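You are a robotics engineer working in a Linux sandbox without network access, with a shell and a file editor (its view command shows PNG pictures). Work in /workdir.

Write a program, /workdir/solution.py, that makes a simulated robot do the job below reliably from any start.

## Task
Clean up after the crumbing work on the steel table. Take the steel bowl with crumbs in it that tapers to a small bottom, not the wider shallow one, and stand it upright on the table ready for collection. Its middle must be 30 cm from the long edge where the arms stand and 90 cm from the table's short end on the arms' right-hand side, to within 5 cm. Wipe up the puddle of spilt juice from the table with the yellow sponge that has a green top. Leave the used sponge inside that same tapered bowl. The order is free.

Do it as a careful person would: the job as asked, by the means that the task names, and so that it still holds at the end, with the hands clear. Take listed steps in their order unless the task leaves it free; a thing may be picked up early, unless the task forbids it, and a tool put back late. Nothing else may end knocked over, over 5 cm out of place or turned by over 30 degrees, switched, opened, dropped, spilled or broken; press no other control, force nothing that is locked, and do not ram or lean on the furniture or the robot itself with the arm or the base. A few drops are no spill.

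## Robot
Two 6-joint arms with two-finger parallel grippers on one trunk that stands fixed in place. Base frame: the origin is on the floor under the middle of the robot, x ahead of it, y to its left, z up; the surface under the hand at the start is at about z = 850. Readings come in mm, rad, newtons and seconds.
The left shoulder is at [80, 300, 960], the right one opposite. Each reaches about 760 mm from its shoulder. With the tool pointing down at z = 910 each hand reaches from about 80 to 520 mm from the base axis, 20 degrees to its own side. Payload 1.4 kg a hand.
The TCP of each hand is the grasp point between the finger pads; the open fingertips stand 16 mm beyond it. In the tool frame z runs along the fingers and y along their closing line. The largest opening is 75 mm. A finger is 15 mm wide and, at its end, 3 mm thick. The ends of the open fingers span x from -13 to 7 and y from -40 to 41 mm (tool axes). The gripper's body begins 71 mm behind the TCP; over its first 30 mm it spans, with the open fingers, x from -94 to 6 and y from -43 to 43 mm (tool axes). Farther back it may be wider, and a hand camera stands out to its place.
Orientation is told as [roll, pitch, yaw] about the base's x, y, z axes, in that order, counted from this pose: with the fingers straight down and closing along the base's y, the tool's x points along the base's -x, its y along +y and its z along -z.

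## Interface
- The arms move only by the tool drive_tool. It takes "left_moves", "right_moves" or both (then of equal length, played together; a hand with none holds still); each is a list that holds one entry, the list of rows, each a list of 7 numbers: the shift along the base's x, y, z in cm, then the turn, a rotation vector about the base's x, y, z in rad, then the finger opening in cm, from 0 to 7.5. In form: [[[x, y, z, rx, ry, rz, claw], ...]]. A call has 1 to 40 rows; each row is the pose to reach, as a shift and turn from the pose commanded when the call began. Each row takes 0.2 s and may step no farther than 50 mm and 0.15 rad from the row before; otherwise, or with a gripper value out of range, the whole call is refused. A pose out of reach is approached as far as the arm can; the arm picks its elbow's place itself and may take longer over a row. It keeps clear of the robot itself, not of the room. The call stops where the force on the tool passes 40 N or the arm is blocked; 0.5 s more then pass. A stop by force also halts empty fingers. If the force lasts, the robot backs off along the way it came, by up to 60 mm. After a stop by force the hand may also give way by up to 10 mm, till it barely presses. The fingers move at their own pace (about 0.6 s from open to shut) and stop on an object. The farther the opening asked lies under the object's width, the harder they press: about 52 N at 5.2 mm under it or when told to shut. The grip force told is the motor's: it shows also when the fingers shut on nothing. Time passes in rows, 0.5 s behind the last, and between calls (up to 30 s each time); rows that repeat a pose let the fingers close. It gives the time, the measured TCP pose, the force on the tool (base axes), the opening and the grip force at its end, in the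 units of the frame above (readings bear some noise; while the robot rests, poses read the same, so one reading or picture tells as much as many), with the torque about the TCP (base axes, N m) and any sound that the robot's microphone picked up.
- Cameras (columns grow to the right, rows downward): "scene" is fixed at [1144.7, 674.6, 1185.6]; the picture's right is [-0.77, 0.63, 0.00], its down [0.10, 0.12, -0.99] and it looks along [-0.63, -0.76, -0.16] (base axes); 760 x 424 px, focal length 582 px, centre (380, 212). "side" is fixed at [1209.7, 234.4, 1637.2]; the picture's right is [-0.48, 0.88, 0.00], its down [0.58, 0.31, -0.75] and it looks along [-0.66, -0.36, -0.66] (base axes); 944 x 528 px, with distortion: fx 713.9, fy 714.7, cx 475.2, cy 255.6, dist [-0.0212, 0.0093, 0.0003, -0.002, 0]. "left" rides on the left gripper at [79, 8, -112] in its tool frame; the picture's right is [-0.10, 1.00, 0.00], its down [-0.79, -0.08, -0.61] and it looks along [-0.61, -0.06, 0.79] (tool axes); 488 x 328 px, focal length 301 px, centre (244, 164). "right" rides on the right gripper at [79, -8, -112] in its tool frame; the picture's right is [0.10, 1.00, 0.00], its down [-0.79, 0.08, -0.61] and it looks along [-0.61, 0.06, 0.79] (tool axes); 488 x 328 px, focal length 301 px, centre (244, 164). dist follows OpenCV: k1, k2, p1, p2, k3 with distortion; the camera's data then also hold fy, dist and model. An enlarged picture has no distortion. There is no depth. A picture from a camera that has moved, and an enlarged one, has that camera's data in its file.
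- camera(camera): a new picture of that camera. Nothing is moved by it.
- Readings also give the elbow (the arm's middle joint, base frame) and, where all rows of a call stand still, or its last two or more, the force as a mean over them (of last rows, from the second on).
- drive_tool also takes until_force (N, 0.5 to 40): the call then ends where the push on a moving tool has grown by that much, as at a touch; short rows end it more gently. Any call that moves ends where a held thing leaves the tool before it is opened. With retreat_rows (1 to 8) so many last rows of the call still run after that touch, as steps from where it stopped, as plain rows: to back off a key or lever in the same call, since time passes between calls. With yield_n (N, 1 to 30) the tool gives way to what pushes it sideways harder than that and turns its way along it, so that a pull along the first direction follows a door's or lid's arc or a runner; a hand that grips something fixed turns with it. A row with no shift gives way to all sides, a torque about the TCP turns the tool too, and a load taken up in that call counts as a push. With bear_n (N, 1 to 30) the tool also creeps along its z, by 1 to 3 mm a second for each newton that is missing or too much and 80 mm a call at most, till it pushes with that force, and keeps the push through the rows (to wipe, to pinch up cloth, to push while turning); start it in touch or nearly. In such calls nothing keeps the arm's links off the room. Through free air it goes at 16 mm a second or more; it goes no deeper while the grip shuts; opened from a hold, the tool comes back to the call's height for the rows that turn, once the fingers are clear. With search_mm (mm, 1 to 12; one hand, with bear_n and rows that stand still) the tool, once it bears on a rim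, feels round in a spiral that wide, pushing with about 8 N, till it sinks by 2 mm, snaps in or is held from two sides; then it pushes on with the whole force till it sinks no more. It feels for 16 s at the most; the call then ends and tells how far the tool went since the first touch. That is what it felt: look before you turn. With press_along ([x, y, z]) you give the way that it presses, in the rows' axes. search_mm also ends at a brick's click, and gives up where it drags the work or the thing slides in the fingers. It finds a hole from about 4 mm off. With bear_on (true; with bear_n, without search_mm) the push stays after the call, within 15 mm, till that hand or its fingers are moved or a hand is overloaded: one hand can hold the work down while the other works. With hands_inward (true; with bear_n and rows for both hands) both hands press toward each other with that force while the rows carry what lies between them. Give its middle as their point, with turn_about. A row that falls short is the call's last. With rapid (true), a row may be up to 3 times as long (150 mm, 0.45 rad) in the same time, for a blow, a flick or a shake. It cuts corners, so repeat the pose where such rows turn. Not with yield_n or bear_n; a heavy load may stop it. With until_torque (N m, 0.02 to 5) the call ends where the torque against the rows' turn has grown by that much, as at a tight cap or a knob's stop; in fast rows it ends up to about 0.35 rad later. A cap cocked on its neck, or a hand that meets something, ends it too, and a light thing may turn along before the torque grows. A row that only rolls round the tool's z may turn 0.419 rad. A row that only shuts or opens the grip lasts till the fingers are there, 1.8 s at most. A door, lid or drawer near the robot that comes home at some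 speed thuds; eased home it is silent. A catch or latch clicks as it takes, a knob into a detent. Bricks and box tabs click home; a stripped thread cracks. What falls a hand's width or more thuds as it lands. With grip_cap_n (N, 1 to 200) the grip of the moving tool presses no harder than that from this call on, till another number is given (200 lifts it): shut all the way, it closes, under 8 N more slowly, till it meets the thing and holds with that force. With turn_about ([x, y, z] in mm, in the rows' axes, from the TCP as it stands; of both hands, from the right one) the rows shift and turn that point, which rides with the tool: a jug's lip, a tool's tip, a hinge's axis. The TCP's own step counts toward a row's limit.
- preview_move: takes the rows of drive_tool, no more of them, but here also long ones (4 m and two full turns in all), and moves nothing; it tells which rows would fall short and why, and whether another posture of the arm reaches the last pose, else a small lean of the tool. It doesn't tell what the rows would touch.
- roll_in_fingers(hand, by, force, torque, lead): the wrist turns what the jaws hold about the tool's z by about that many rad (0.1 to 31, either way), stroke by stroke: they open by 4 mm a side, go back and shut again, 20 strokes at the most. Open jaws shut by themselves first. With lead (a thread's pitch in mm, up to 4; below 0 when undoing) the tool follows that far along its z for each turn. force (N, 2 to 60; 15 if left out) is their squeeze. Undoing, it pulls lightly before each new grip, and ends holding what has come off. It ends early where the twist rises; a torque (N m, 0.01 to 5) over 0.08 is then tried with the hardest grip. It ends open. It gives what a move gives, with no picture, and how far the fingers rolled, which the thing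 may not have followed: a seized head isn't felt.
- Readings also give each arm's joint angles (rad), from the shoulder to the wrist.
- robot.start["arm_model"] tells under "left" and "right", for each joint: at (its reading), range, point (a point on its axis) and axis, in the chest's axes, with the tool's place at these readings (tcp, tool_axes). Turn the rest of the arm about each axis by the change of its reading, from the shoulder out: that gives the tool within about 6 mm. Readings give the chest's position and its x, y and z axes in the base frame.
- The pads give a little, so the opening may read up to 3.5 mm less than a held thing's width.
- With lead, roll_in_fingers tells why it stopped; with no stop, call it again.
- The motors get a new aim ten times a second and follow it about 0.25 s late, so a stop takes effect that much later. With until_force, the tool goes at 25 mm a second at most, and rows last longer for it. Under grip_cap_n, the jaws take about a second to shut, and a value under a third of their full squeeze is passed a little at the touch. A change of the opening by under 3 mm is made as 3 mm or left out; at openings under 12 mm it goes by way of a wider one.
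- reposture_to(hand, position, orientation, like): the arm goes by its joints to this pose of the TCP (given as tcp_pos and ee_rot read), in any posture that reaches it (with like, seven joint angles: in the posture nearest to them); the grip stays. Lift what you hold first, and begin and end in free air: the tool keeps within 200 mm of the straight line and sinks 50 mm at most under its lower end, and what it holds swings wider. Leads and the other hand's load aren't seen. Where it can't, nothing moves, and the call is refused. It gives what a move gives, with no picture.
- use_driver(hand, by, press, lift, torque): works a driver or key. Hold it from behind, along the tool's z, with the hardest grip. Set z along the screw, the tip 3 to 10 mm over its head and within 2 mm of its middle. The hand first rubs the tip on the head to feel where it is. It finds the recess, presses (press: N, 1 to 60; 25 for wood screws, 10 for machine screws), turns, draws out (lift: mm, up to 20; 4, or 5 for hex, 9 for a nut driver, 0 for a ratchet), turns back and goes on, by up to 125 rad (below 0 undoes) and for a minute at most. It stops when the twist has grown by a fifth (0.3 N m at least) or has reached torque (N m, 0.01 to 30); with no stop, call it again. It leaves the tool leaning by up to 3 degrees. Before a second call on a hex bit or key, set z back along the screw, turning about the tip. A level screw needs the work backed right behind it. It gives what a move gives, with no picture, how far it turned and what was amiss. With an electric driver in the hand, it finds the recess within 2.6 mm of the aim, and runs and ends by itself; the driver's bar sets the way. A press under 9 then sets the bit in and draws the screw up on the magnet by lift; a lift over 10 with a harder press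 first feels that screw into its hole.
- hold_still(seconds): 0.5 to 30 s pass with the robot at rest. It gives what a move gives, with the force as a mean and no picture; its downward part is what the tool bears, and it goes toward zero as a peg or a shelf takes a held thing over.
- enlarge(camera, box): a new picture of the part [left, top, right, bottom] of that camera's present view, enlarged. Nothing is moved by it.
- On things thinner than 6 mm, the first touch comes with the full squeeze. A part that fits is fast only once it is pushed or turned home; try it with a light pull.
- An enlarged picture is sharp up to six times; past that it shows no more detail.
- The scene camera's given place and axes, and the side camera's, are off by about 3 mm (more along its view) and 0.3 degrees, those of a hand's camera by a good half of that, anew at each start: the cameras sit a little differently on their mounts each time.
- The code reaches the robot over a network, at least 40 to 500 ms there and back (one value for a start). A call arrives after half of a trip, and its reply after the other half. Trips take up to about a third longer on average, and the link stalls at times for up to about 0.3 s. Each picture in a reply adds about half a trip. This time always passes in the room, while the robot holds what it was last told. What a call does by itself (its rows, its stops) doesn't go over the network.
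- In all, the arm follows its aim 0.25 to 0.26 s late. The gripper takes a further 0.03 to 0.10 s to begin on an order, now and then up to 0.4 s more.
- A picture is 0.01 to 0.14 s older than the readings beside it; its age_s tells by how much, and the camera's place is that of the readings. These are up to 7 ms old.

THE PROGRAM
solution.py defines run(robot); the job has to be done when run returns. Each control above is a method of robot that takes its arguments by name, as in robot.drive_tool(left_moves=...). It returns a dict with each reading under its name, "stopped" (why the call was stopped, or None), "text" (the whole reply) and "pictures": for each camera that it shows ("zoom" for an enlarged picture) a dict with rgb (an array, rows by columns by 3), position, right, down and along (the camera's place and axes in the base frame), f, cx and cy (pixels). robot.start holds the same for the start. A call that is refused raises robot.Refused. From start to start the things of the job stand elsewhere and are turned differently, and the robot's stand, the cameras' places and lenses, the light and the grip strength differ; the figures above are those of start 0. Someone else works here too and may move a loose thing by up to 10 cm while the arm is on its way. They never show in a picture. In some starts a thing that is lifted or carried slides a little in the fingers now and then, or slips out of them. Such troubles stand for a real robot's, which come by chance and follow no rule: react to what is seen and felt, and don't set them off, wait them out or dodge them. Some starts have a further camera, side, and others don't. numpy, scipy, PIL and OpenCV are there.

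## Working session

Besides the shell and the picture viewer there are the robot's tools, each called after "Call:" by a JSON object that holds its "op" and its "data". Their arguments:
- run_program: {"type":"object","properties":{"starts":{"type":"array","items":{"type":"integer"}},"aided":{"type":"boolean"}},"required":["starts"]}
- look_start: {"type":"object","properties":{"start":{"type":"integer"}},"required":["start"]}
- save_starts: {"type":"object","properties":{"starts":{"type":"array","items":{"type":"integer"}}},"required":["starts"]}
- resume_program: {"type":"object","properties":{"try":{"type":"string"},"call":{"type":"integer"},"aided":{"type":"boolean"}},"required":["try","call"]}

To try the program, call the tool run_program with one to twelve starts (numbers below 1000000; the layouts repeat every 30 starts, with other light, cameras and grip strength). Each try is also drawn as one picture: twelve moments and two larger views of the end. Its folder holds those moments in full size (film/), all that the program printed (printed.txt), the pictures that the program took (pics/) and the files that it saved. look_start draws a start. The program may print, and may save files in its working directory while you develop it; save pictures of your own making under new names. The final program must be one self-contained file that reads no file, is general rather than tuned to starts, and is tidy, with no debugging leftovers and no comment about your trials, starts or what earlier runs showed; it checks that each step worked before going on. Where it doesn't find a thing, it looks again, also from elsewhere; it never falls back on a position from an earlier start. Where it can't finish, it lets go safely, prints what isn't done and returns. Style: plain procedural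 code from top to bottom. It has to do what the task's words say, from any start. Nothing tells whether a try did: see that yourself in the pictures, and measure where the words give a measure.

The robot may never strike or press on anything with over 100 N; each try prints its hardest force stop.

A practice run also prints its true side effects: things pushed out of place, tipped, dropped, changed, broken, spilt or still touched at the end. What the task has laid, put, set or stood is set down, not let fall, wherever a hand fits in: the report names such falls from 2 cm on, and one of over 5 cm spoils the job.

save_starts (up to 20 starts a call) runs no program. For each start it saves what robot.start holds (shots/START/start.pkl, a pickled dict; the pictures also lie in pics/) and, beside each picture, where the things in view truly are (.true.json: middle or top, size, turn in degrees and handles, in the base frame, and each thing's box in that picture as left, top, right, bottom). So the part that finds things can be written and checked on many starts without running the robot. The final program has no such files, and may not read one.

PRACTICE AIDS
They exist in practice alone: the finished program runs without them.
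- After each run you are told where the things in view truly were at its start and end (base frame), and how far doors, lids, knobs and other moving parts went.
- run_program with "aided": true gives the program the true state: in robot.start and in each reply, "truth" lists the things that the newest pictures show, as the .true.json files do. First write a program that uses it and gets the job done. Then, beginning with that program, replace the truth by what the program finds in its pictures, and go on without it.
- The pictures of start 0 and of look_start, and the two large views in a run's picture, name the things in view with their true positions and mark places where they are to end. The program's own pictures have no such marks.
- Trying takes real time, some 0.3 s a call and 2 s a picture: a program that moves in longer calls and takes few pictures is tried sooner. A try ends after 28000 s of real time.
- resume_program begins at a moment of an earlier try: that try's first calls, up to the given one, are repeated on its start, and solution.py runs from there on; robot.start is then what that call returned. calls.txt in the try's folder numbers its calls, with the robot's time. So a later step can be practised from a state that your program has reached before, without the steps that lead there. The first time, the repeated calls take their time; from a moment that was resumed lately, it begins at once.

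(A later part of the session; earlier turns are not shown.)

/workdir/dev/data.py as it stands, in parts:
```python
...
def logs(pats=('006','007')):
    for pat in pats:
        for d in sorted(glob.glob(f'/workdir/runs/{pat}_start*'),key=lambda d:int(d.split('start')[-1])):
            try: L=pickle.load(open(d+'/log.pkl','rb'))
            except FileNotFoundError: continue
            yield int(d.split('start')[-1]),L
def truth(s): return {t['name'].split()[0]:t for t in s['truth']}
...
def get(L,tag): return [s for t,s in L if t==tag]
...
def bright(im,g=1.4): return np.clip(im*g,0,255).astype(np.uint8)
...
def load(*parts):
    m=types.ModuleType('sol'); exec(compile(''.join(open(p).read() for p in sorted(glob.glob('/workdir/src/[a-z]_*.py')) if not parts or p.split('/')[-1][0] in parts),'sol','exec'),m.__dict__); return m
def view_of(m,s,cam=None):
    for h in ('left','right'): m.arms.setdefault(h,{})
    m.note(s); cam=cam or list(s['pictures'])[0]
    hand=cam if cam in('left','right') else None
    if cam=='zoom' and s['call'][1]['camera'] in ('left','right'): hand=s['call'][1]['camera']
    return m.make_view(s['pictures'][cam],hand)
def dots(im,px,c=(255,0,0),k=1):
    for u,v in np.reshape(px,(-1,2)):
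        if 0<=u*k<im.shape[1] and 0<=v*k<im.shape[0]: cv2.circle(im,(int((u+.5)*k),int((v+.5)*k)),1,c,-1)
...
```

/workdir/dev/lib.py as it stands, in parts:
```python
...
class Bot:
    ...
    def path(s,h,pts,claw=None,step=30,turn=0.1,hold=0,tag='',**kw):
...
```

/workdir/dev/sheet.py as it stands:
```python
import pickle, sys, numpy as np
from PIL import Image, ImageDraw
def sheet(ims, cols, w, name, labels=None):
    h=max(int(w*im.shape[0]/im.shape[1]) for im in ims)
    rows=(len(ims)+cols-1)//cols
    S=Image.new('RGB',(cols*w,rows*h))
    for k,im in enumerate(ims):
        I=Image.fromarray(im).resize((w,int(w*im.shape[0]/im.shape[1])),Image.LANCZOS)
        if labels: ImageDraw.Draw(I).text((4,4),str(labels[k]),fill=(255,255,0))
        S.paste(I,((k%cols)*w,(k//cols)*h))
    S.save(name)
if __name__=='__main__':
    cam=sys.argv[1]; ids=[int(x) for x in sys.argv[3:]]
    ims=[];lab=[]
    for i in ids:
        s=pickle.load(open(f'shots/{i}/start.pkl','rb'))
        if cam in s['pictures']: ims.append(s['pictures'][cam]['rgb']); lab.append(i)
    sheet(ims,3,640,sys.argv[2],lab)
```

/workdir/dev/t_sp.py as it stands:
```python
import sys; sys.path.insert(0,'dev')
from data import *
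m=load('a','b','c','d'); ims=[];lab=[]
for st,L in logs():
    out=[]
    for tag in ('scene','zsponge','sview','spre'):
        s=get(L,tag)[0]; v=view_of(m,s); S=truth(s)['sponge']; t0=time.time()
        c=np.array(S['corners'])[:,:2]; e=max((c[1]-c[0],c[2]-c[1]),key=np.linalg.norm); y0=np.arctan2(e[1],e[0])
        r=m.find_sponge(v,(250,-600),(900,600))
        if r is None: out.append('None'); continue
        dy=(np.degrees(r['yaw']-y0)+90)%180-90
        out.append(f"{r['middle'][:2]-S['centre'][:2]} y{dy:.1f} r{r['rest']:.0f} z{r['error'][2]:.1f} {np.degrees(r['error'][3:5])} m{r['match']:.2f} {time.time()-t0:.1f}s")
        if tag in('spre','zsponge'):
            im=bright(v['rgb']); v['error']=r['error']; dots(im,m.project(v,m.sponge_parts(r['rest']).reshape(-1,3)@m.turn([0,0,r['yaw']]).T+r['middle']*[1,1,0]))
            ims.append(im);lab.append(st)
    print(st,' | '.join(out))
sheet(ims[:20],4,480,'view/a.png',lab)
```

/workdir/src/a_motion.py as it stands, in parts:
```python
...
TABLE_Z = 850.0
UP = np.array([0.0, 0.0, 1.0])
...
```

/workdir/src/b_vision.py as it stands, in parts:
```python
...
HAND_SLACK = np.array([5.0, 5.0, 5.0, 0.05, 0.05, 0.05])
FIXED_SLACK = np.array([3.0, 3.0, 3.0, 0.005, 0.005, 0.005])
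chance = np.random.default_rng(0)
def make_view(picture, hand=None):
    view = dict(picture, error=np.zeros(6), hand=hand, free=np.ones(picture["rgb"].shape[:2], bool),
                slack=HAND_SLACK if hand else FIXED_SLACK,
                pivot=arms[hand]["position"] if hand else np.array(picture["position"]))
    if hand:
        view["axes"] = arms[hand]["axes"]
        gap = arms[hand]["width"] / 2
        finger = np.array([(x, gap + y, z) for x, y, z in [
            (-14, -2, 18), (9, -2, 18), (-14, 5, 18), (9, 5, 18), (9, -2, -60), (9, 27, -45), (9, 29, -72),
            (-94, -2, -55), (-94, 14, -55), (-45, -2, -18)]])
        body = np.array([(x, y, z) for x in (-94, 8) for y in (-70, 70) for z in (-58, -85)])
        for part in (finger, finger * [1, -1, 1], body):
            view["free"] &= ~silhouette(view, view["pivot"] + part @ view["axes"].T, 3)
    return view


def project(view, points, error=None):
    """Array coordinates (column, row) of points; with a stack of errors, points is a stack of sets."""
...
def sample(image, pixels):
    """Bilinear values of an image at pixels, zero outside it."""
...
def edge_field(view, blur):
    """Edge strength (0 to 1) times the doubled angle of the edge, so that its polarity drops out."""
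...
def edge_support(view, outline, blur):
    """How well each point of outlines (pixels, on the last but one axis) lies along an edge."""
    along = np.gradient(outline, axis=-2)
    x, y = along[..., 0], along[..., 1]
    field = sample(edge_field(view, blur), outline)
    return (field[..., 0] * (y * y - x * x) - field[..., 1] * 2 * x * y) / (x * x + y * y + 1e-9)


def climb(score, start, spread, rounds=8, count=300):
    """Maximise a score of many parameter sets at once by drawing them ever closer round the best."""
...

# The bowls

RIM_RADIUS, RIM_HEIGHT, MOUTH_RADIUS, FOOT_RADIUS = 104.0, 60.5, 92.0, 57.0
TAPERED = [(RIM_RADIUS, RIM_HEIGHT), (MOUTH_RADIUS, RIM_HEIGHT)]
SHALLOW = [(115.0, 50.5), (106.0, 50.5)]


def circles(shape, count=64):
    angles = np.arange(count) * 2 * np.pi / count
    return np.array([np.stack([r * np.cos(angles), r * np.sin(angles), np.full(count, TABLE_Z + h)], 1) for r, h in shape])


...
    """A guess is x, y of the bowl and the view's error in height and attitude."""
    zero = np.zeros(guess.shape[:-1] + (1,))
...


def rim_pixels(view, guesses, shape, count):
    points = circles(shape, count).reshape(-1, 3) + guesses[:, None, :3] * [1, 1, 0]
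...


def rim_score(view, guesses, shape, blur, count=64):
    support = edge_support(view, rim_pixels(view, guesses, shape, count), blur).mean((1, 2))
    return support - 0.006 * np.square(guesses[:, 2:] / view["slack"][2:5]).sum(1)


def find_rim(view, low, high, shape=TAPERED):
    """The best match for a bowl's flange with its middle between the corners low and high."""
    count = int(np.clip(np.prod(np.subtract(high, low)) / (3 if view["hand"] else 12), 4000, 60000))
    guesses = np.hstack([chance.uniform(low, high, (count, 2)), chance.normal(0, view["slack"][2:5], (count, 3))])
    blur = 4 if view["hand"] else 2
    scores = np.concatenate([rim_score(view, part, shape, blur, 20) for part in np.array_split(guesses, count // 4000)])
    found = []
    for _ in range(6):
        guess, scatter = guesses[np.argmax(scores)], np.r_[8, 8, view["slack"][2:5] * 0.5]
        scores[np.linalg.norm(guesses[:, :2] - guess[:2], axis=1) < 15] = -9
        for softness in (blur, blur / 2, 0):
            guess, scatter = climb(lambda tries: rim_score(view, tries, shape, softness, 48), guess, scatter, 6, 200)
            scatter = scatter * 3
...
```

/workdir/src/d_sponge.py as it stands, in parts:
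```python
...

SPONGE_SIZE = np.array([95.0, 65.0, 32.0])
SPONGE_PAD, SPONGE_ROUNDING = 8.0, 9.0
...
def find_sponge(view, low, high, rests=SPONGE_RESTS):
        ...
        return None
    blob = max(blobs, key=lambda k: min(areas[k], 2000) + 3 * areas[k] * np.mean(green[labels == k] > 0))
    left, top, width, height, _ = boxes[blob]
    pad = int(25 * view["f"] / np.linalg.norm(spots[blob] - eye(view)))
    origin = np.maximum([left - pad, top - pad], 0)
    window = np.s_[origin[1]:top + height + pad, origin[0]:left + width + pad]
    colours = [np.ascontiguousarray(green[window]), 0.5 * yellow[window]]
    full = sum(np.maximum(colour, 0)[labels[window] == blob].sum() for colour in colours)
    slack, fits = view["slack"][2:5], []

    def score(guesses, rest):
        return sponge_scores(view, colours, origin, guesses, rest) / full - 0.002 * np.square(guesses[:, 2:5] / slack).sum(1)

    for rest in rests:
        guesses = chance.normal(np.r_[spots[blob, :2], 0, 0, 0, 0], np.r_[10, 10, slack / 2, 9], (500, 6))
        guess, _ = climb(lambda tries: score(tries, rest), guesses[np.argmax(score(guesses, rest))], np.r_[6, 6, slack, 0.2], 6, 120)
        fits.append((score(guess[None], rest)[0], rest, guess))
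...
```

View /workdir/view/a.png

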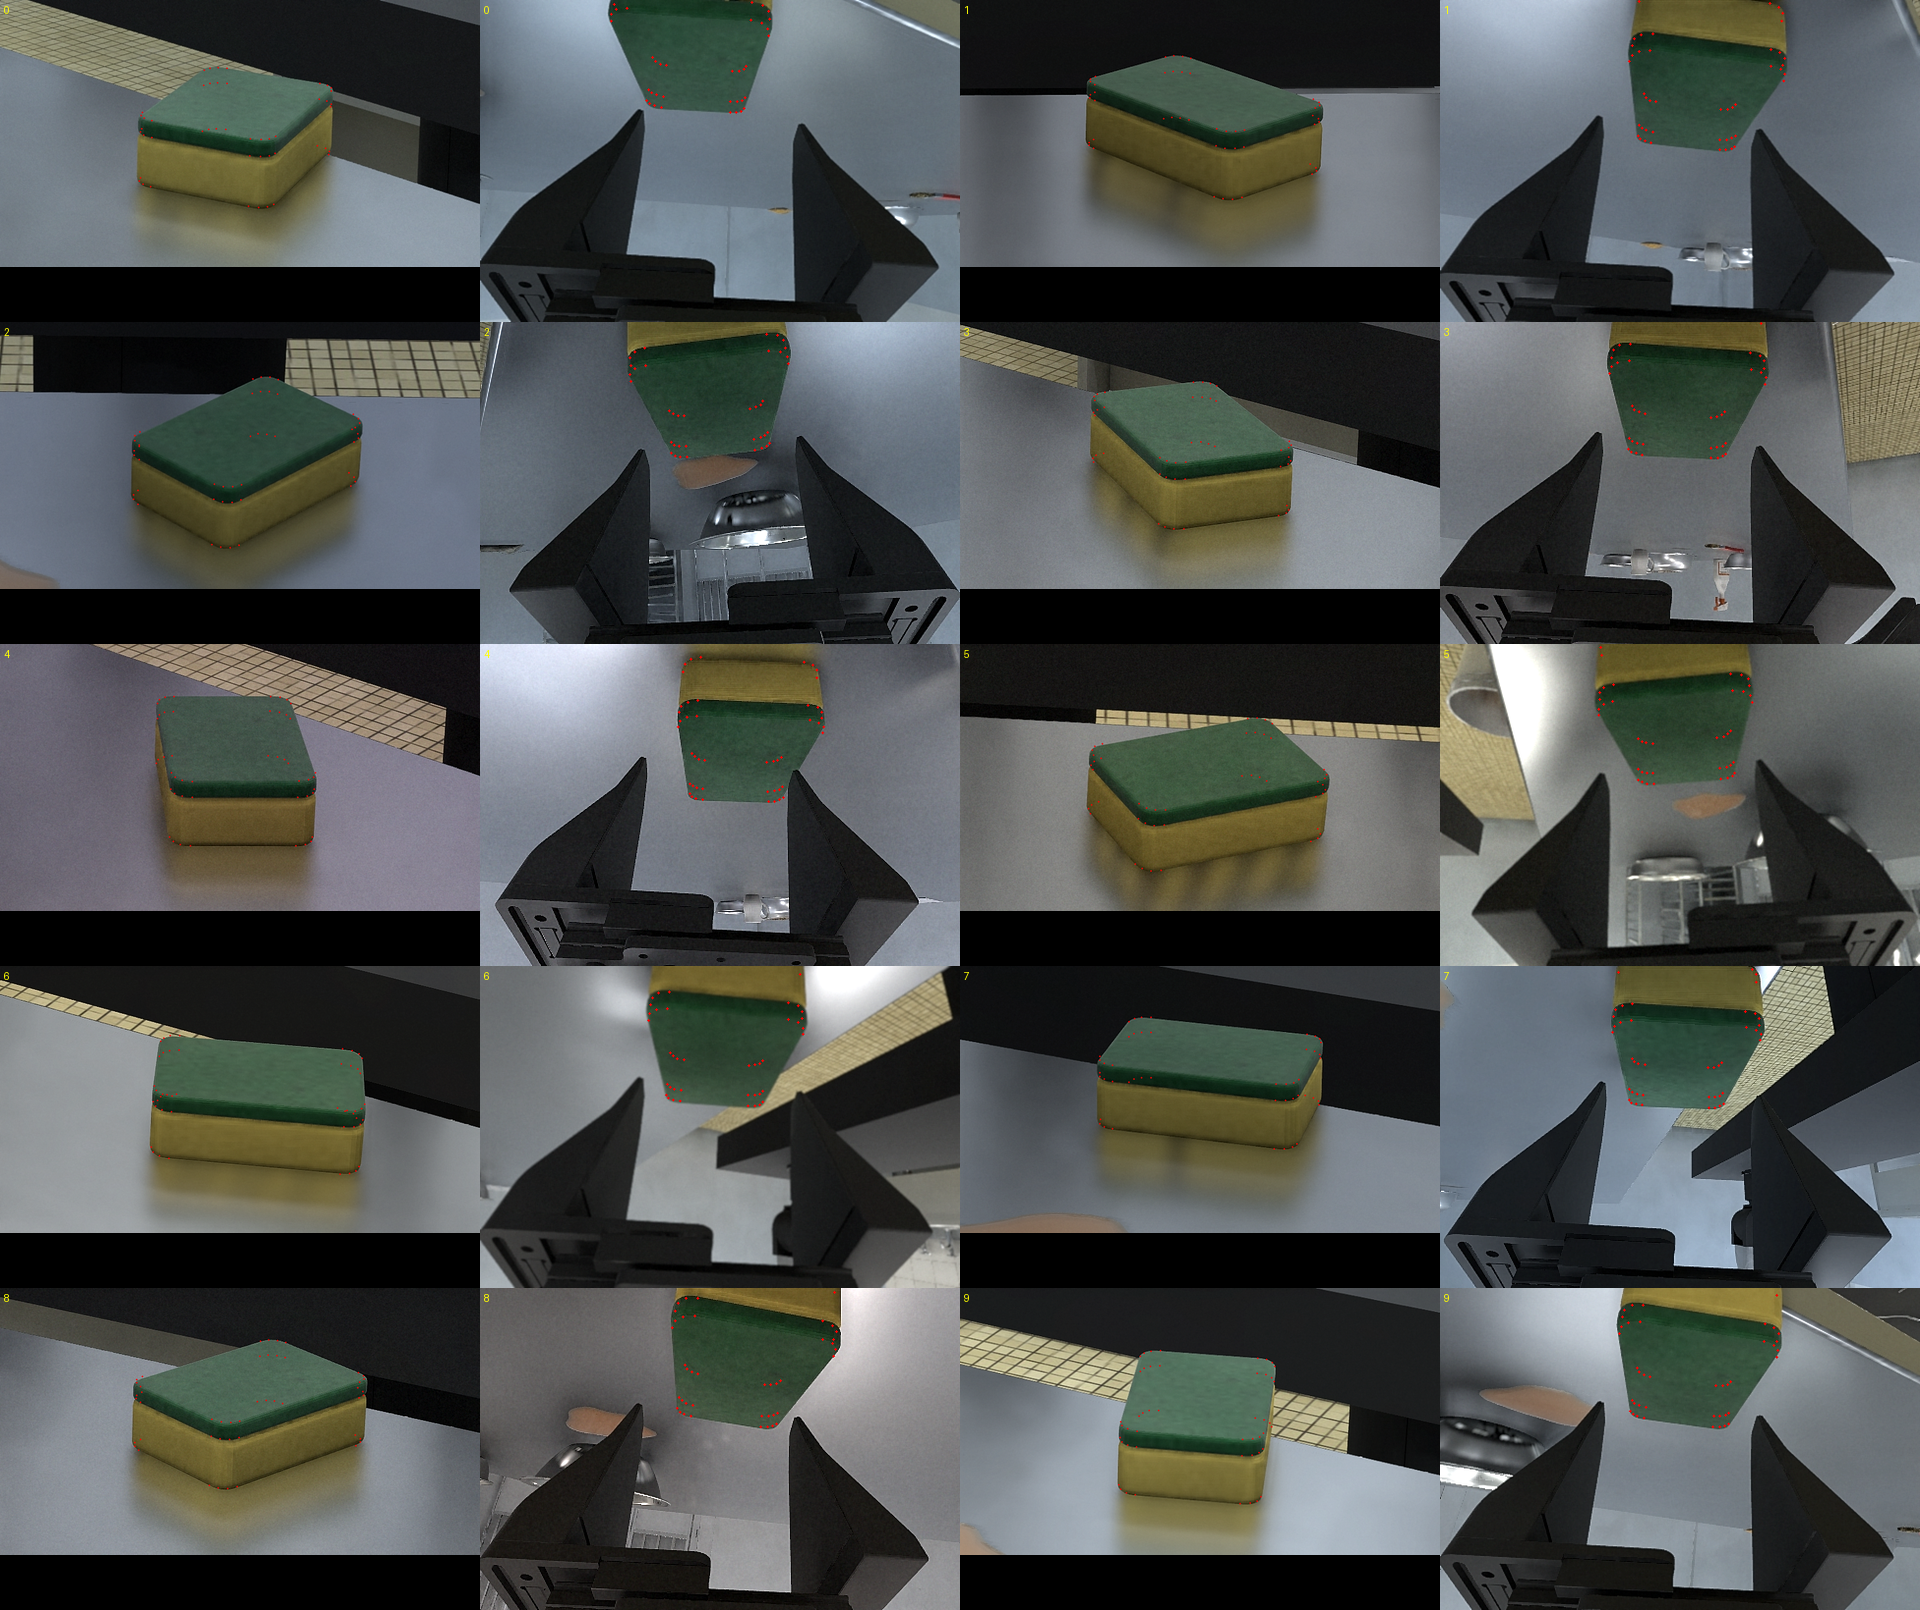

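```bash
cd /workdir && sed -i 's/SPONGE_SIZE = np.array(\[95.0, 65.0, 32.0\])/SPONGE_SIZE = np.array([93.7, 64.0, 31.5])/; s|/ full - 0.002 \* np.square(guesses\[:, 2:5\] / slack).sum(1)|/ full - doubt * np.square(guesses[:, 2:5] / slack).sum(1)|; s|slack, fits = view\["slack"\]\[2:5\], \[\]|slack, doubt, fits = view["slack"][2:5], 0.002 if view["hand"] else 0.03, []|' src/d_sponge.py && python dev/t_sp.py | cut -c1-200 && cat > dev/t_sh.py <<'E'
import sys; sys.path.insert(0,'dev')
from data import *
m=load('a','b'); ims=[];lab=[]
for st,L in logs():
    if st not in (1,4,6,8,9,13): continue
    for tag in ('scene','corner2'):
        s=get(L,tag)[0]; v=view_of(m,s); B=np.array(truth(s)['large']['centre'][:2])
        r=m.find_rim(v,B-40,B+40,[(115.3,50.5)]); v['error']=r['error']
        rs=np.arange(95,120,1.); 
        sup=[m.edge_support(v,m.project(v,m.circles([(x,50.5)],200)[0]+r['middle']*[1,1,0]),0).mean() for x in rs]
        print(st,tag,r['middle'][:2]-B,round(r['match'],2),(np.array(sup)*100).astype(int))
        px=m.project(v,m.circles([(115.3,50.5)],40).reshape(-1,3)+r['middle']*[1,1,0]); k=4
        im=bright(cv2.resize(v['rgb'],None,fx=k,fy=k,interpolation=cv2.INTER_CUBIC)); dots(im,px,k=k); c=(px.mean(0)*k).astype(int); w=int(np.ptp(px[:,0])*k*.6)
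        ims.append(im[max(0,c[1]-w*2//3):c[1]+w*2//3,max(0,c[0]-w):c[0]+w]); lab.append(st)
sheet(ims,4,480,'view/a.png',lab)
E
python dev/t_sh.py
```

```text
0 [-10.4 -10.5] y0.7 r0 z0.8 [-0.   0.1] m0.87 0.2s | [-3.6 -6. ] y-1.5 r0 z0.1 [-0.  0.] m0.96 1.2s | [  1.5 -14.6] y1.5 r0 z11.1 [ 2.  -2.3] m0.99 0.3s | [  7.6 -16.1] y1.1 r0 z9.5 [ 1.6 -4.2] m0.98
1 [-21.9   4.2] y-1.9 r0 z0.1 [-0.  0.] m0.95 0.2s | [-16.6   3.3] y0.3 r0 z-0.1 [0. 0.] m0.96 1.4s | [-2.7 12.2] y0.1 r0 z-8.1 [-2.1 -0.3] m0.97 0.4s | [-2.8  9.2] y-0.3 r0 z-8.5 [-2.  -0.2] m0.98 0.
2 [-5.1  2.2] y1.8 r0 z0.3 [-0.   0.1] m0.92 0.2s | [-2.  2.] y-1.3 r0 z0.3 [-0.   0.1] m0.96 1.4s | [-0.  -2.2] y-1.1 r0 z0.5 [ 0.9 -2. ] m0.99 0.3s | [-0.1 -0.7] y-0.8 r0 z0.4 [ 0.5 -2.1] m0.98 0.4s
3 [ -9.2 -13.7] y-0.6 r0 z0.7 [-0.   0.1] m0.91 0.2s | [ -4.2 -10.6] y1.9 r0 z0.3 [-0.  0.] m0.96 1.2s | [3.2 6.1] y1.1 r0 z-1.0 [1.1 0.7] m0.99 0.3s | [2.8 5.3] y1.0 r0 z-1.6 [1.  0.8] m0.98 0.4s
4 [-10.7 -12.7] y-1.0 r0 z0.6 [-0.  0.] m0.90 0.2s | [ -8.7 -10.8] y0.3 r0 z0.2 [-0.  0.] m0.98 1.1s | [-0.1 20.8] y2.4 r0 z-8.6 [-0.8  3.3] m0.94 0.4s | [ 0.  18.1] y3.0 r0 z-8.6 [-1.2  2.8] m0.95 0.
5 [4.4 2.5] y1.4 r0 z0.2 [0.  0.1] m0.87 0.2s | [6.3 2. ] y-0.6 r0 z0.3 [0.  0.1] m0.95 1.4s | [ 2.8 -6.5] y0.0 r0 z-2.2 [-1.2 -0.2] m0.99 0.4s | [ 1.3 -6.2] y0.6 r0 z-2.4 [-1.6  0. ] m0.99 0.5s
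6 [-8.4  4.5] y-0.7 r0 z0.3 [-0.   0.1] m0.95 0.2s | [-5.2  5. ] y-0.4 r0 z-0.0 [-0.   0.1] m0.96 1.2s | [-2.9  6.7] y-0.5 r0 z-2.4 [0.5 0.9] m0.99 0.3s | [-2.3  6.5] y-0.1 r0 z-2.2 [0.1 0.6] m0.99 0.
7 [-30.4  -9.3] y-2.1 r0 z0.1 [-0.  0.] m0.98 0.2s | [-24.7  -5.6] y-0.7 r0 z-0.3 [ 0. -0.] m0.96 1.2s | [-2.6 11.2] y0.1 r0 z-3.1 [0.3 2.2] m0.99 0.3s | [-3.5 12. ] y0.4 r0 z-3.2 [-0.1  2.5] m0.98 0.
8 [-23.6  -6.4] y0.1 r0 z0.2 [-0.1  0. ] m0.94 0.2s | [-17.5  -3.8] y-0.8 r0 z0.1 [0. 0.] m0.96 1.3s | [-3.   5.8] y-1.9 r0 z-4.4 [-3.8  0.2] m0.98 0.3s | [-1.8  4.7] y-2.1 r0 z-3.7 [-3.5  0.4] m0.98 
9 [-7.7 -5.4] y1.4 r0 z0.4 [-0.   0.1] m0.94 0.2s | [-2.6 -2.8] y-0.5 r0 z0.2 [-0.   0.1] m0.98 1.1s | [-0.3  2.2] y-0.8 r0 z-1.2 [-1.8 -1.7] m0.99 0.3s | [-0.   0.3] y-1.2 r0 z-1.3 [-1.9 -1.6] m0.98 
10 [-6.2  1.3] y-0.9 r0 z0.2 [0. 0.] m0.95 0.2s | [-1.3 -0.3] y0.3 r0 z-0.0 [0. 0.] m0.96 1.1s | [-2.2 -1.7] y-1.2 r0 z0.4 [ 1.1 -1.1] m0.99 0.3s | [-4.  -1.2] y-0.9 r0 z0.5 [ 1.1 -1.1] m0.98 0.4s
11 [-16.   7.] y5.1 r0 z0.8 [0.1 0.1] m0.82 0.1s | [-9.4  2.8] y0.3 r0 z0.4 [0.1 0.1] m0.96 0.9s | [ 2.1 -6.9] y4.0 r0 z-5.6 [ 0.7 -0.6] m0.99 0.3s | [-0.6 -7.1] y4.4 r0 z-6.3 [ 0.3 -0.2] m0.98 0.4s
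12 [-12.3  -0.2] y-1.5 r0 z0.3 [-0.   0.1] m0.95 0.2s | [-8.  -0.5] y0.4 r0 z0.3 [0.  0.1] m0.97 1.0s | [ 7.7 -1.5] y2.4 r0 z1.1 [ 2.9 -1.8] m0.99 0.3s | [ 7.9 -4.3] y2.4 r0 z2.0 [ 2.1 -1.7] m0.98 0.4
13 [-16.2  -6.6] y2.0 r0 z0.5 [-0.1  0.1] m0.86 0.2s | [-8.6 -1.9] y-0.1 r0 z0.1 [-0.  0.] m0.96 1.1s | [-2.7 -0.5] y-0.2 r0 z2.6 [ 1.3 -2. ] m0.99 0.3s | [-4.1 -0.2] y-0.0 r0 z2.5 [ 1.4 -1.3] m0.98 0
14 [-14.8  -1.1] y-0.6 r0 z0.2 [-0.  0.] m0.92 0.2s | [-8.5 -0.7] y-0.6 r0 z-0.0 [-0.  0.] m0.97 1.0s | [-2.6  7. ] y-1.3 r0 z-2.2 [ 0.2 -0.3] m0.99 0.3s | [-2.8  5.9] y-1.4 r0 z-1.7 [0.1 0. ] m0.98 0
15 [-6.1 -7.7] y-0.7 r0 z0.4 [-0.   0.1] m0.95 0.1s | [-2.1 -7.3] y1.0 r0 z0.4 [-0.   0.1] m0.96 1.0s | [4.5 2.7] y-1.1 r0 z-3.3 [ 1. -0.] m0.99 0.3s | [4.1 1.1] y-1.6 r0 z-3.9 [ 1.3 -0. ] m0.98 0.4s
16 [ 4.4 -1.7] y-1.6 r0 z0.3 [0.  0.1] m0.92 0.1s | [ 7.1 -2.1] y0.3 r0 z0.5 [0.  0.1] m0.96 0.9s | [ 7.3 -3. ] y-0.1 r0 z1.6 [-1.8 -0.4] m0.99 0.3s | [ 6.6 -1.7] y0.5 r0 z1.3 [-1.7 -0.4] m0.99 0.4s
17 [-24.4 -28.6] y-1.1 r0 z0.2 [-0.1  0. ] m0.95 0.2s | [-15.8 -20.8] y1.0 r0 z-0.1 [ 0. -0.] m0.96 1.0s | [1.8 8.8] y1.4 r0 z-0.8 [2.7 2.1] m0.99 0.3s | [1.5 9.1] y1.0 r0 z-0.9 [2.7 2.3] m0.98 0.4s
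1 scene [-12.1  -5.4] 0.41 [ 5  6  7  8  7  6  5  3  4  5  6 12 20 18 10  5  4  5  8 11 17 17 14 10  8]
1 corner2 [ -9.2 -11.7] 0.56 [ 0 -1 -2 -1 -1 -1  0  0  2  4  8 15 20 17 11  7  4  7 11 17 24 22 15  8  5]
4 scene [ -3.3 -13.8] 0.4 [ 5  4  3  3  5  6  7  9 10 11 11 11 13 18 23 25 26 27 31 36 39 38 33 29 25]
4 corner2 [10.2 -6.9] 0.49 [ 0  0  0  0  0  0  0  0  1  1  1  2  6  9  9  6  5  6  8 15 22 19 11  7  5]
6 scene [-5.5 11.9] 0.48 [ 7  6  6  5  5  5  7  9 13 17 23 29 34 35 29 22 18 20 26 38 47 46 37 27 18]
6 corner2 [22.3 -3.8] 0.59 [ 2  2  2  1  1  1  1  2  3  4  5  7  8  9  9 10 11 13 16 18 20 19 15 11  8]
8 scene [-25. -23.] 0.4 [14 11  8  6  5  6  7  8 10 12 14 17 21 24 25 26 27 30 34 37 39 38 35 30 24]
8 corner2 [ 20.9 -35.5] 0.47 [ 2  1  0  0  0  0  1  3  5  6  7  8  7  8  8  9  9 10 11 13 15 15 12  9  6]
9 scene [ -6.9 -14.9] 0.41 [14 12 10  9  7  6  7  9 12 15 20 24 26 27 27 27 28 30 33 37 39 39 35 28 21]
9 corner2 [  7.8 -18.3] 0.46 [ 0  1  1  1  1  0  0  0 -1 -1 -1  0  1  2  3  3  4  5  7 10 15 14  8  6  7]
13 scene [-17.4 -19.3] 0.37 [ 9  8  8  9 10 10  9 10 13 20 26 28 25 20 16 14 13 14 20 29 37 34 26 18 17]
13 corner2 [-6.7  0.4] 0.45 [-1 -1 -1  0  0  0  0  0  1  1  4  7 10 10  7  3  1  1  5 11 16 16 10  6  4]
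```

View /workdir/view/a.png

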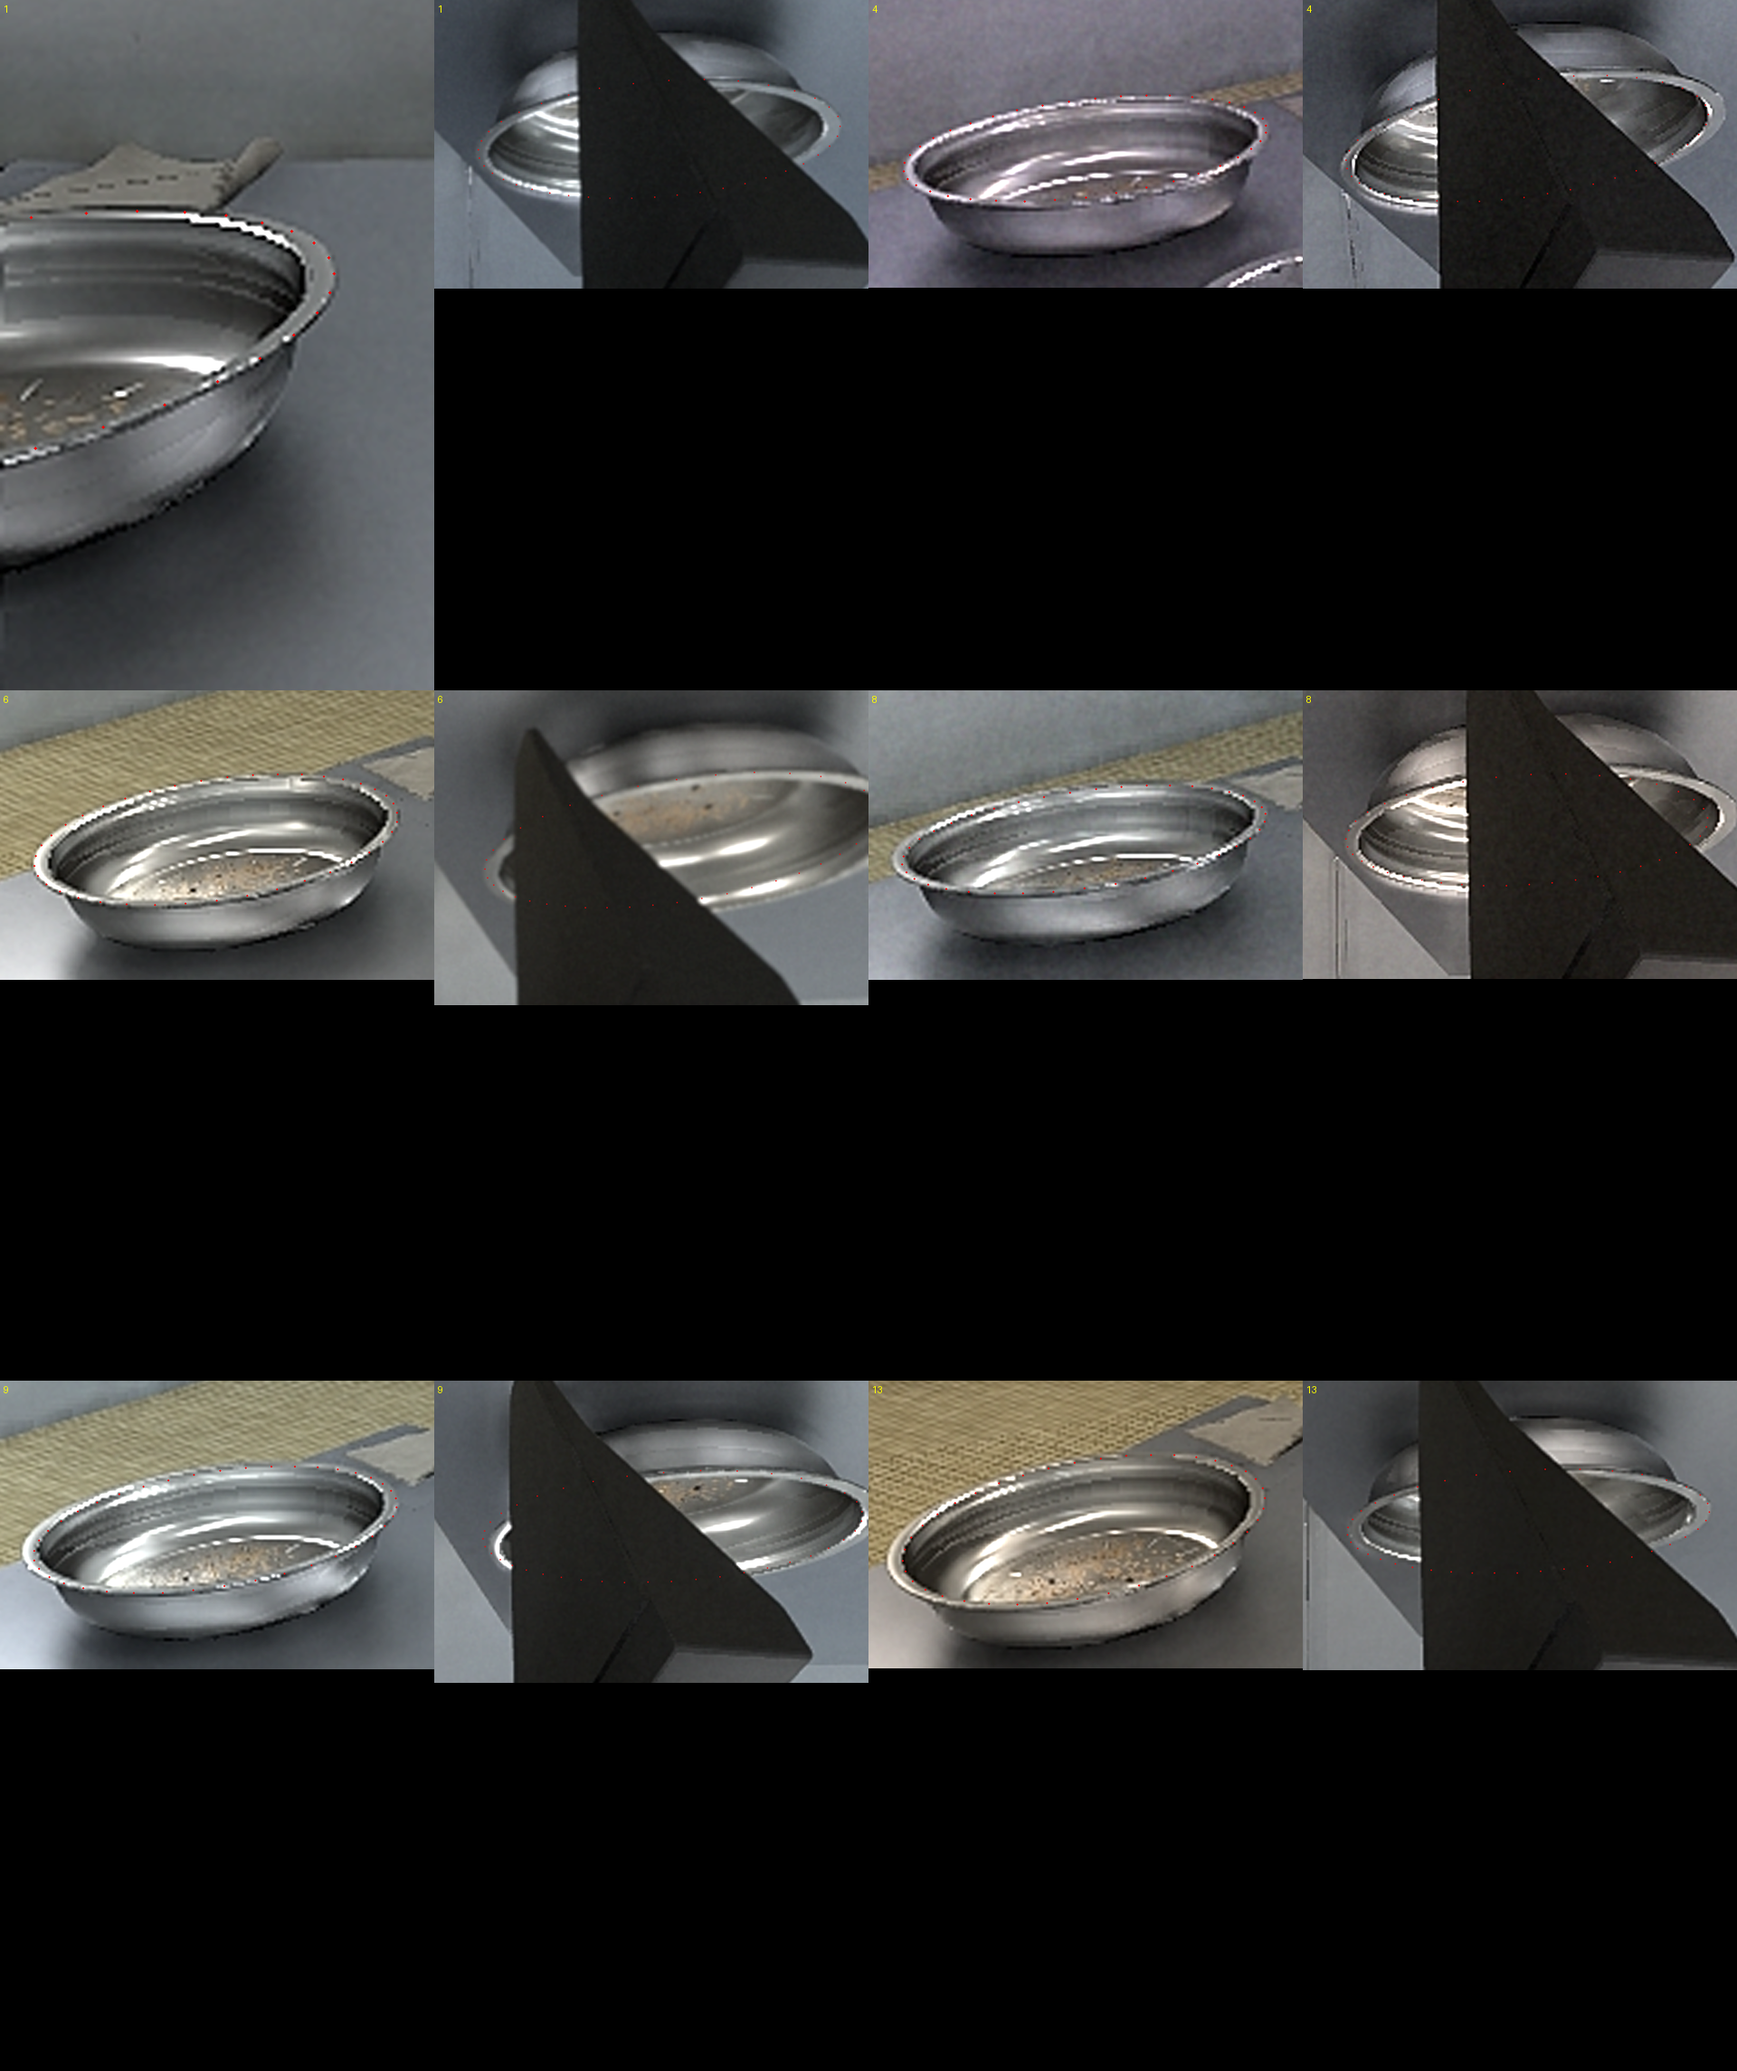

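```bash
cd /workdir && python - <<'E'
s=open('src/b_vision.py').read()
i=s.index('# The bowls')
s=s[:i]+'''# The bowls

RIM_RADIUS, RIM_HEIGHT, MOUTH_RADIUS, FOOT_RADIUS = 104.0, 60.5, 92.0, 57.0
TAPERED = [(RIM_RADIUS, RIM_HEIGHT), (MOUTH_RADIUS, RIM_HEIGHT)]
SHALLOW = [(115.3, 50.5), (107.0, 50.5)]


def circles(shape, count=64):
    angles = np.arange(count) * 2 * np.pi / count
    return np.array([np.stack([r * np.cos(angles), r * np.sin(angles), np.full(count, TABLE_Z + h)], 1) for r, h in shape])


def guess_error(guess):
    """A guess is x and y of a thing, then the view's error in height and attitude."""
    zero = np.zeros(guess.shape[:-1] + (1,))
    return np.concatenate([zero, zero, guess[..., 2:5], zero], -1)


def rim_pixels(view, guesses, shape, count):
    points = circles(shape, count).reshape(-1, 3) + guesses[:, None, :3] * [1, 1, 0]
    return project(view, points, guess_error(guesses)).reshape(len(guesses), len(shape), count, 2)


def rim_score(view, guesses, shape, blur, count):
    support = edge_support(view, rim_pixels(view, guesses, shape, count), blur).mean((1, 2))
    return support - 0.006 * np.square(guesses[:, 2:] / view["slack"][2:5]).sum(1)


def rim_guesses(view, low, high, shape, apart, number):
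    """The most likely guesses for a bowl with its middle between the corners low and high."""
    count = int(np.clip(np.prod(np.subtract(high, low)) / (3 if view["hand"] else 12), 4000, 60000))
    guesses = np.hstack([chance.uniform(low, high, (count, 2)), chance.normal(0, view["slack"][2:5], (count, 3))])
    scores = np.concatenate([rim_score(view, part, shape, view["blur"], 24) for part in np.array_split(guesses, count // 4000)])
    best = []
    for _ in range(number):
        best.append(guesses[np.argmax(scores)])
        scores[np.linalg.norm(guesses[:, :2] - best[-1][:2], axis=1) < apart] = -9
    return best


def fit_rim(view, near, within, shape=TAPERED):
    """The best match for a bowl's flange near a place."""
    found = []
    for guess in rim_guesses(view, near[:2] - within, near[:2] + within, shape, 12, 6):
        scatter = np.r_[8, 8, view["slack"][2:5] * 0.5]
        for blur in (view["blur"], view["blur"] / 2, 0):
            guess, scatter = climb(lambda tries: rim_score(view, tries, shape, blur, 48), guess, scatter, 6, 200)
            scatter = scatter * 3
        found.append(guess)
    guess = found[np.argmax(rim_score(view, np.array(found), shape, 0, 160))]
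    guess, _ = climb(lambda tries: rim_score(view, tries, shape, 0, 160), guess, np.r_[1, 1, view["slack"][2:5] * 0.15])
    pixels = rim_pixels(view, guess[None], shape, 160)[0]
    visible = sample(view["free"], pixels) > 0.5
    return {"middle": np.append(guess[:2], TABLE_Z), "error": guess_error(guess),
            "match": edge_support(view, pixels, 0)[visible].sum() / max(visible.sum(), 0.55 * visible.size)}
'''
s=s.replace('''                slack=HAND_SLACK if hand else FIXED_SLACK,
''','''                slack=HAND_SLACK if hand else FIXED_SLACK, blur=4.0 if hand else max(2.0, picture["f"] / 500),
''')
open('src/b_vision.py','w').write(s)
E
cat > dev/t_rim.py <<'E'
import sys; sys.path.insert(0,'dev')
from data import *
m=load('a','b')
for st,L in logs():
    s=get(L,'scene')[0]; v=view_of(m,s); B=np.array(truth(s)['tapered']['centre'][:2]); out=[]; t0=time.time()
    for g in m.rim_guesses(v,(300,-700),(900,600),m.TAPERED,130,3):
        a=m.fit_rim(v,g,50); b=m.fit_rim(v,g,110,m.SHALLOW)
        out.append(f"{a['middle'][:2]-B} {a['match']:.2f}/{b['match']:.2f}")
    for tag in ('zbowl','bview','bpre'):
        s=get(L,tag)[0]; v=view_of(m,s); B=np.array(truth(s)['tapered']['centre'][:2])
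        a=m.fit_rim(v,B+8,110); b=m.fit_rim(v,B,110,m.SHALLOW)
        out.append(f"{tag} {a['middle'][:2]-B} {a['match']:.2f}/{b['match']:.2f}")
    print(st,' | '.join(out),round(time.time()-t0,1))
E
python dev/t_rim.py
```

```text
0 [ 0.8 -5.5] 0.40/0.36 | [ -29.1 -417.4] 0.30/0.35 | [ 82.5 224.3] 0.22/0.21 | zbowl [ 1.6 -3.7] 0.37/0.25 | bview [-3.5  2.6] 0.50/0.43 | bpre [-3.1 10.1] 0.42/0.37 3.2
1 [3.6 0.2] 0.42/0.25 | [-300.1  165.3] 0.20/0.16 | [-319.9  373.9] 0.22/0.15 | zbowl [7.4 0.2] 0.37/0.23 | bview [-1.7  2.7] 0.48/0.47 | bpre [ 3.1 -3.9] 0.36/0.36 2.7
2 [-0.8  1.5] 0.47/0.30 | [  -4.5 -380.7] 0.30/0.40 | [-176.5  137.8] 0.14/0.14 | zbowl [4.  0.5] 0.43/0.17 | bview [-1.9  0.8] 0.49/0.41 | bpre [-0.8  3.2] 0.40/0.32 2.7
3 [  14.3 -370.1] 0.29/0.38 | [  90.3 -186.1] 0.24/0.22 | [ 5.2 -1.8] 0.35/0.22 | zbowl [ 2.8 -3.9] 0.35/0.21 | bview [-3.1  5.2] 0.48/0.39 | bpre [0.3 5.3] 0.41/0.35 2.6
4 [  57.8 -184.7] 0.26/0.23 | [ -18.6 -375.1] 0.29/0.36 | [-2.7 -6.7] 0.35/0.27 | zbowl [-1.9 -5.3] 0.37/0.23 | bview [ 0.2 14.1] 0.45/0.46 | bpre [198.2 -20.5] 0.30/0.28 2.5
5 [1.9 0.5] 0.48/0.41 | [   0.2 -381.7] 0.32/0.37 | [-137.   289.7] 0.11/0.09 | zbowl [7.6 0.4] 0.42/0.22 | bview [0.6 6.2] 0.47/0.37 | bpre [6.6 2.9] 0.52/0.40 2.8
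6 [  69. -239.] 0.33/0.31 | [  -0.6 -364.3] 0.33/0.43 | [-1.9 10.5] 0.36/0.23 | zbowl [-6.8  2.6] 0.39/0.16 | bview [-0.3  2.4] 0.53/0.40 | bpre [0.3 3.4] 0.45/0.37 2.7
7 [ -34.6 -370.2] 0.34/0.38 | [  58.8 -227.5] 0.23/0.23 | [-9.5 -2.7] 0.28/0.23 | zbowl [-5.5  1.3] 0.37/0.20 | bview [66.7 23.4] 0.31/0.47 | bpre [-0.5  1.6] 0.45/0.34 2.6
8 [  18.  -340.6] 0.31/0.39 | [  88.7 -198.1] 0.23/0.22 | [-10.6  -3.6] 0.31/0.18 | zbowl [-8.7 -2.6] 0.36/0.19 | bview [ 1.7 -6. ] 0.47/0.43 | bpre [  2.3 -11.4] 0.39/0.34 2.5
9 [  71.1 -242. ] 0.29/0.29 | [  -2.4 -385.7] 0.32/0.43 | [9.5 3.1] 0.33/0.23 | zbowl [10.3  7.7] 0.36/0.22 | bview [-1.8 -3. ] 0.51/0.41 | bpre [ 2.8 -5.3] 0.42/0.37 2.6
10 [11.5 -2. ] 0.41/0.27 | [  43.2 -393.2] 0.26/0.43 | [-393.7  779.3] 0.15/0.17 | zbowl [12.7 -1. ] 0.39/0.22 | bview [-0.2 -3.6] 0.45/0.38 | bpre [ 5.1 -4.9] 0.41/0.33 2.9
11 [-1.4 -2.2] 0.38/0.31 | [108.3 -78.9] 0.19/0.32 | [  -6.2 -404.1] 0.35/0.35 | zbowl [-5.7 -1.9] 0.37/0.36 | bview [  0.7 -10.8] 0.45/0.31 | bpre [-5.1  5. ] 0.39/0.36 2.8
12 [-1.4 -1.5] 0.48/0.34 | [   0.1 -376.3] 0.33/0.40 | [-341.4 -543.7] 0.18/0.19 | zbowl [ 1.3 -1.4] 0.39/0.25 | bview [-1.   5.8] 0.49/0.38 | bpre [-0.8  7.9] 0.46/0.37 3.0
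13 [   0.6 -343.6] 0.29/0.40 | [  64.8 -231.9] 0.24/0.40 | [-0.1 -0. ] 0.35/0.21 | zbowl [7.7 7.8] 0.32/0.23 | bview [ 0.4 -1.4] 0.49/0.43 | bpre [ 0.2 -1.3] 0.44/0.35 3.1
14 [   6.9 -358.1] 0.33/0.42 | [-2.9 -1.2] 0.34/0.24 | [  78.3 -222.1] 0.23/0.23 | zbowl [-3.8  0.8] 0.38/0.16 | bview [3.  0.8] 0.47/0.43 | bpre [ 6. -2.] 0.41/0.33 3.0
15 [  77.8 -234.6] 0.26/0.26 | [  12.2 -354. ] 0.34/0.43 | [4.8 0. ] 0.30/0.24 | zbowl [ 1.4 -4.7] 0.35/0.23 | bview [ 3.  -3.6] 0.47/0.36 | bpre [ 5.8 -4.6] 0.42/0.37 3.4
16 [  34.  -379.1] 0.36/0.39 | [12.  -0.8] 0.35/0.27 | [-212.3   18.8] 0.24/0.23 | zbowl [ 9.5 -2.3] 0.44/0.26 | bview [5.4 0.8] 0.46/0.37 | bpre [ 2.  -7.5] 0.38/0.38 3.7
17 [ -11.3 -349. ] 0.28/0.36 | [-1.3 -5.8] 0.40/0.30 | [ 76.6 192.2] 0.23/0.19 | zbowl [ 1.3 -1.8] 0.36/0.23 | bview [0.2 7.8] 0.47/0.37 | bpre [-0.8  4.6] 0.41/0.32 3.3
```

```bash
cd /workdir && cat > dev/t_rim2.py <<'E'
import sys; sys.path.insert(0,'dev')
from data import *
m=load('a','b'); rng=np.random.default_rng(1)
V=[(st,tag,view_of(m,get(L,tag)[0]),np.array(truth(get(L,tag)[0])['tapered']['centre'][:2])) for st,L in logs() for tag in ('bview','bpre','scene','zbowl')]
t0=time.time(); bad=[]; ms={}
for st,tag,v,B in V:
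    for k in range(3):
        a=m.fit_rim(v,B+rng.uniform(-70,70,2),120); d=np.linalg.norm(a['middle'][:2]-B)
        if d>22: bad.append((st,tag,round(d),round(a['match'],2)))
        else: ms.setdefault(tag,[]).append(a['match'])
print(bad,(time.time()-t0)/len(V)/3,{k:(round(min(v),2),round(max(v),2)) for k,v in ms.items()})
E
python dev/t_rim2.py
python - <<'E'
s=open('src/b_vision.py').read()
s=s.replace('''    support = edge_support(view, rim_pixels(view, guesses, shape, count), blur).mean((1, 2))
    return support - ''','''    support = edge_support(view, rim_pixels(view, guesses, shape, count), blur)
    return np.minimum(support, 0.35 if blur else 1).mean((1, 2)) - ''')
s=s.replace("shape, 12, 6)","shape, 12, 10)")
open('src/b_vision.py','w').write(s)
E
python dev/t_rim2.py
```

```text
[(2, 'bpre', 159, np.float64(0.37)), (4, 'bpre', 199, np.float64(0.31)), (4, 'bpre', 199, np.float64(0.31)), (4, 'bpre', 200, np.float64(0.3)), (6, 'bpre', 167, np.float64(0.4)), (7, 'bpre', 191, np.float64(0.36)), (8, 'bpre', 166, np.float64(0.36))] 0.25241118338372975 {'bview': (np.float64(0.45), np.float64(0.53)), 'bpre': (np.float64(0.36), np.float64(0.52)), 'scene': (np.float64(0.28), np.float64(0.48)), 'zbowl': (np.float64(0.31), np.float64(0.44))}
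[(4, 'bview', 110, np.float64(0.26)), (4, 'bview', 106, np.float64(0.27)), (4, 'bview', 111, np.float64(0.26)), (4, 'bpre', 199, np.float64(0.3)), (4, 'bpre', 200, np.float64(0.3)), (4, 'bpre', 187, np.float64(0.31)), (7, 'bpre', 164, np.float64(0.34)), (8, 'bpre', 39, np.float64(0.28)), (8, 'bpre', 168, np.float64(0.34))] 0.3487695135452129 {'bview': (np.float64(0.41), np.float64(0.53)), 'bpre': (np.float64(0.27), np.float64(0.48)), 'scene': (np.float64(0.28), np.float64(0.48)), 'zbowl': (np.float64(0.32), np.float64(0.46))}
```

```bash
cd /workdir && python - <<'E'
s=open('src/b_vision.py').read()
s=s.replace('''    support = edge_support(view, rim_pixels(view, guesses, shape, count), blur)
    return np.minimum(support, 0.35 if blur else 1).mean((1, 2)) - ''','''    support = edge_support(view, rim_pixels(view, guesses, shape, count), blur).mean((1, 2))
    return support - ''')
open('src/b_vision.py','w').write(s)
E
cat >> src/c_table.py <<'E'


CELL = 5.0
CELLS = np.stack(np.meshgrid(np.arange(200, 900, CELL), np.arange(-900, 900, CELL), [TABLE_Z], indexing="ij"), -1)[:, :, 0]


def find_clutter(views):
    """The cells of the table over which no view shows bare steel."""
    layers = CELLS + np.array([8.0, 30.0, 52.0])[:, None, None, None] * UP
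    solid = np.ones(layers.shape[:-1], bool)
    for view in views:
        busy = (np.linalg.norm(edge_field(view, 0), axis=2) > 0.2).astype(np.uint8)
        busy = cv2.morphologyEx(busy, cv2.MORPH_CLOSE, cv2.getStructuringElement(cv2.MORPH_ELLIPSE, (35, 35)))
        busy = cv2.morphologyEx(busy, cv2.MORPH_OPEN, np.ones((3, 3), np.uint8))
        solid &= sample(view["free"] & (busy == 0), project(view, layers)) < 0.5
    return solid.any(0)
E
cat > dev/t_clut.py <<'E'
import sys; sys.path.insert(0,'dev')
from data import *
m=load('a','b','c','d'); ims=[];lab=[]
for st,L in logs():
    V=[view_of(m,get(L,t)[0]) for t in ('scene','corner2')]; T=truth(L[0][1])
    c=m.find_clutter(V); c0=m.find_clutter(V[:1])
    im=np.dstack([c*200,c0*120,c0*120]).astype(np.uint8); im=cv2.resize(im,None,fx=2,fy=2,interpolation=0)
    for n,r in (('tapered',104),('large',115),('sponge',50),('wiping',60)):
        if n in T: p=T[n]['centre']; cv2.circle(im,(int((p[1]+900)/2.5),int((p[0]-200)/2.5)),int(r/2.5),(255,255,0))
    ims.append(im);lab.append(st)
sheet(ims,3,640,'view/a.png',lab)
E
python dev/t_clut.py
```

```text
(no output)
```

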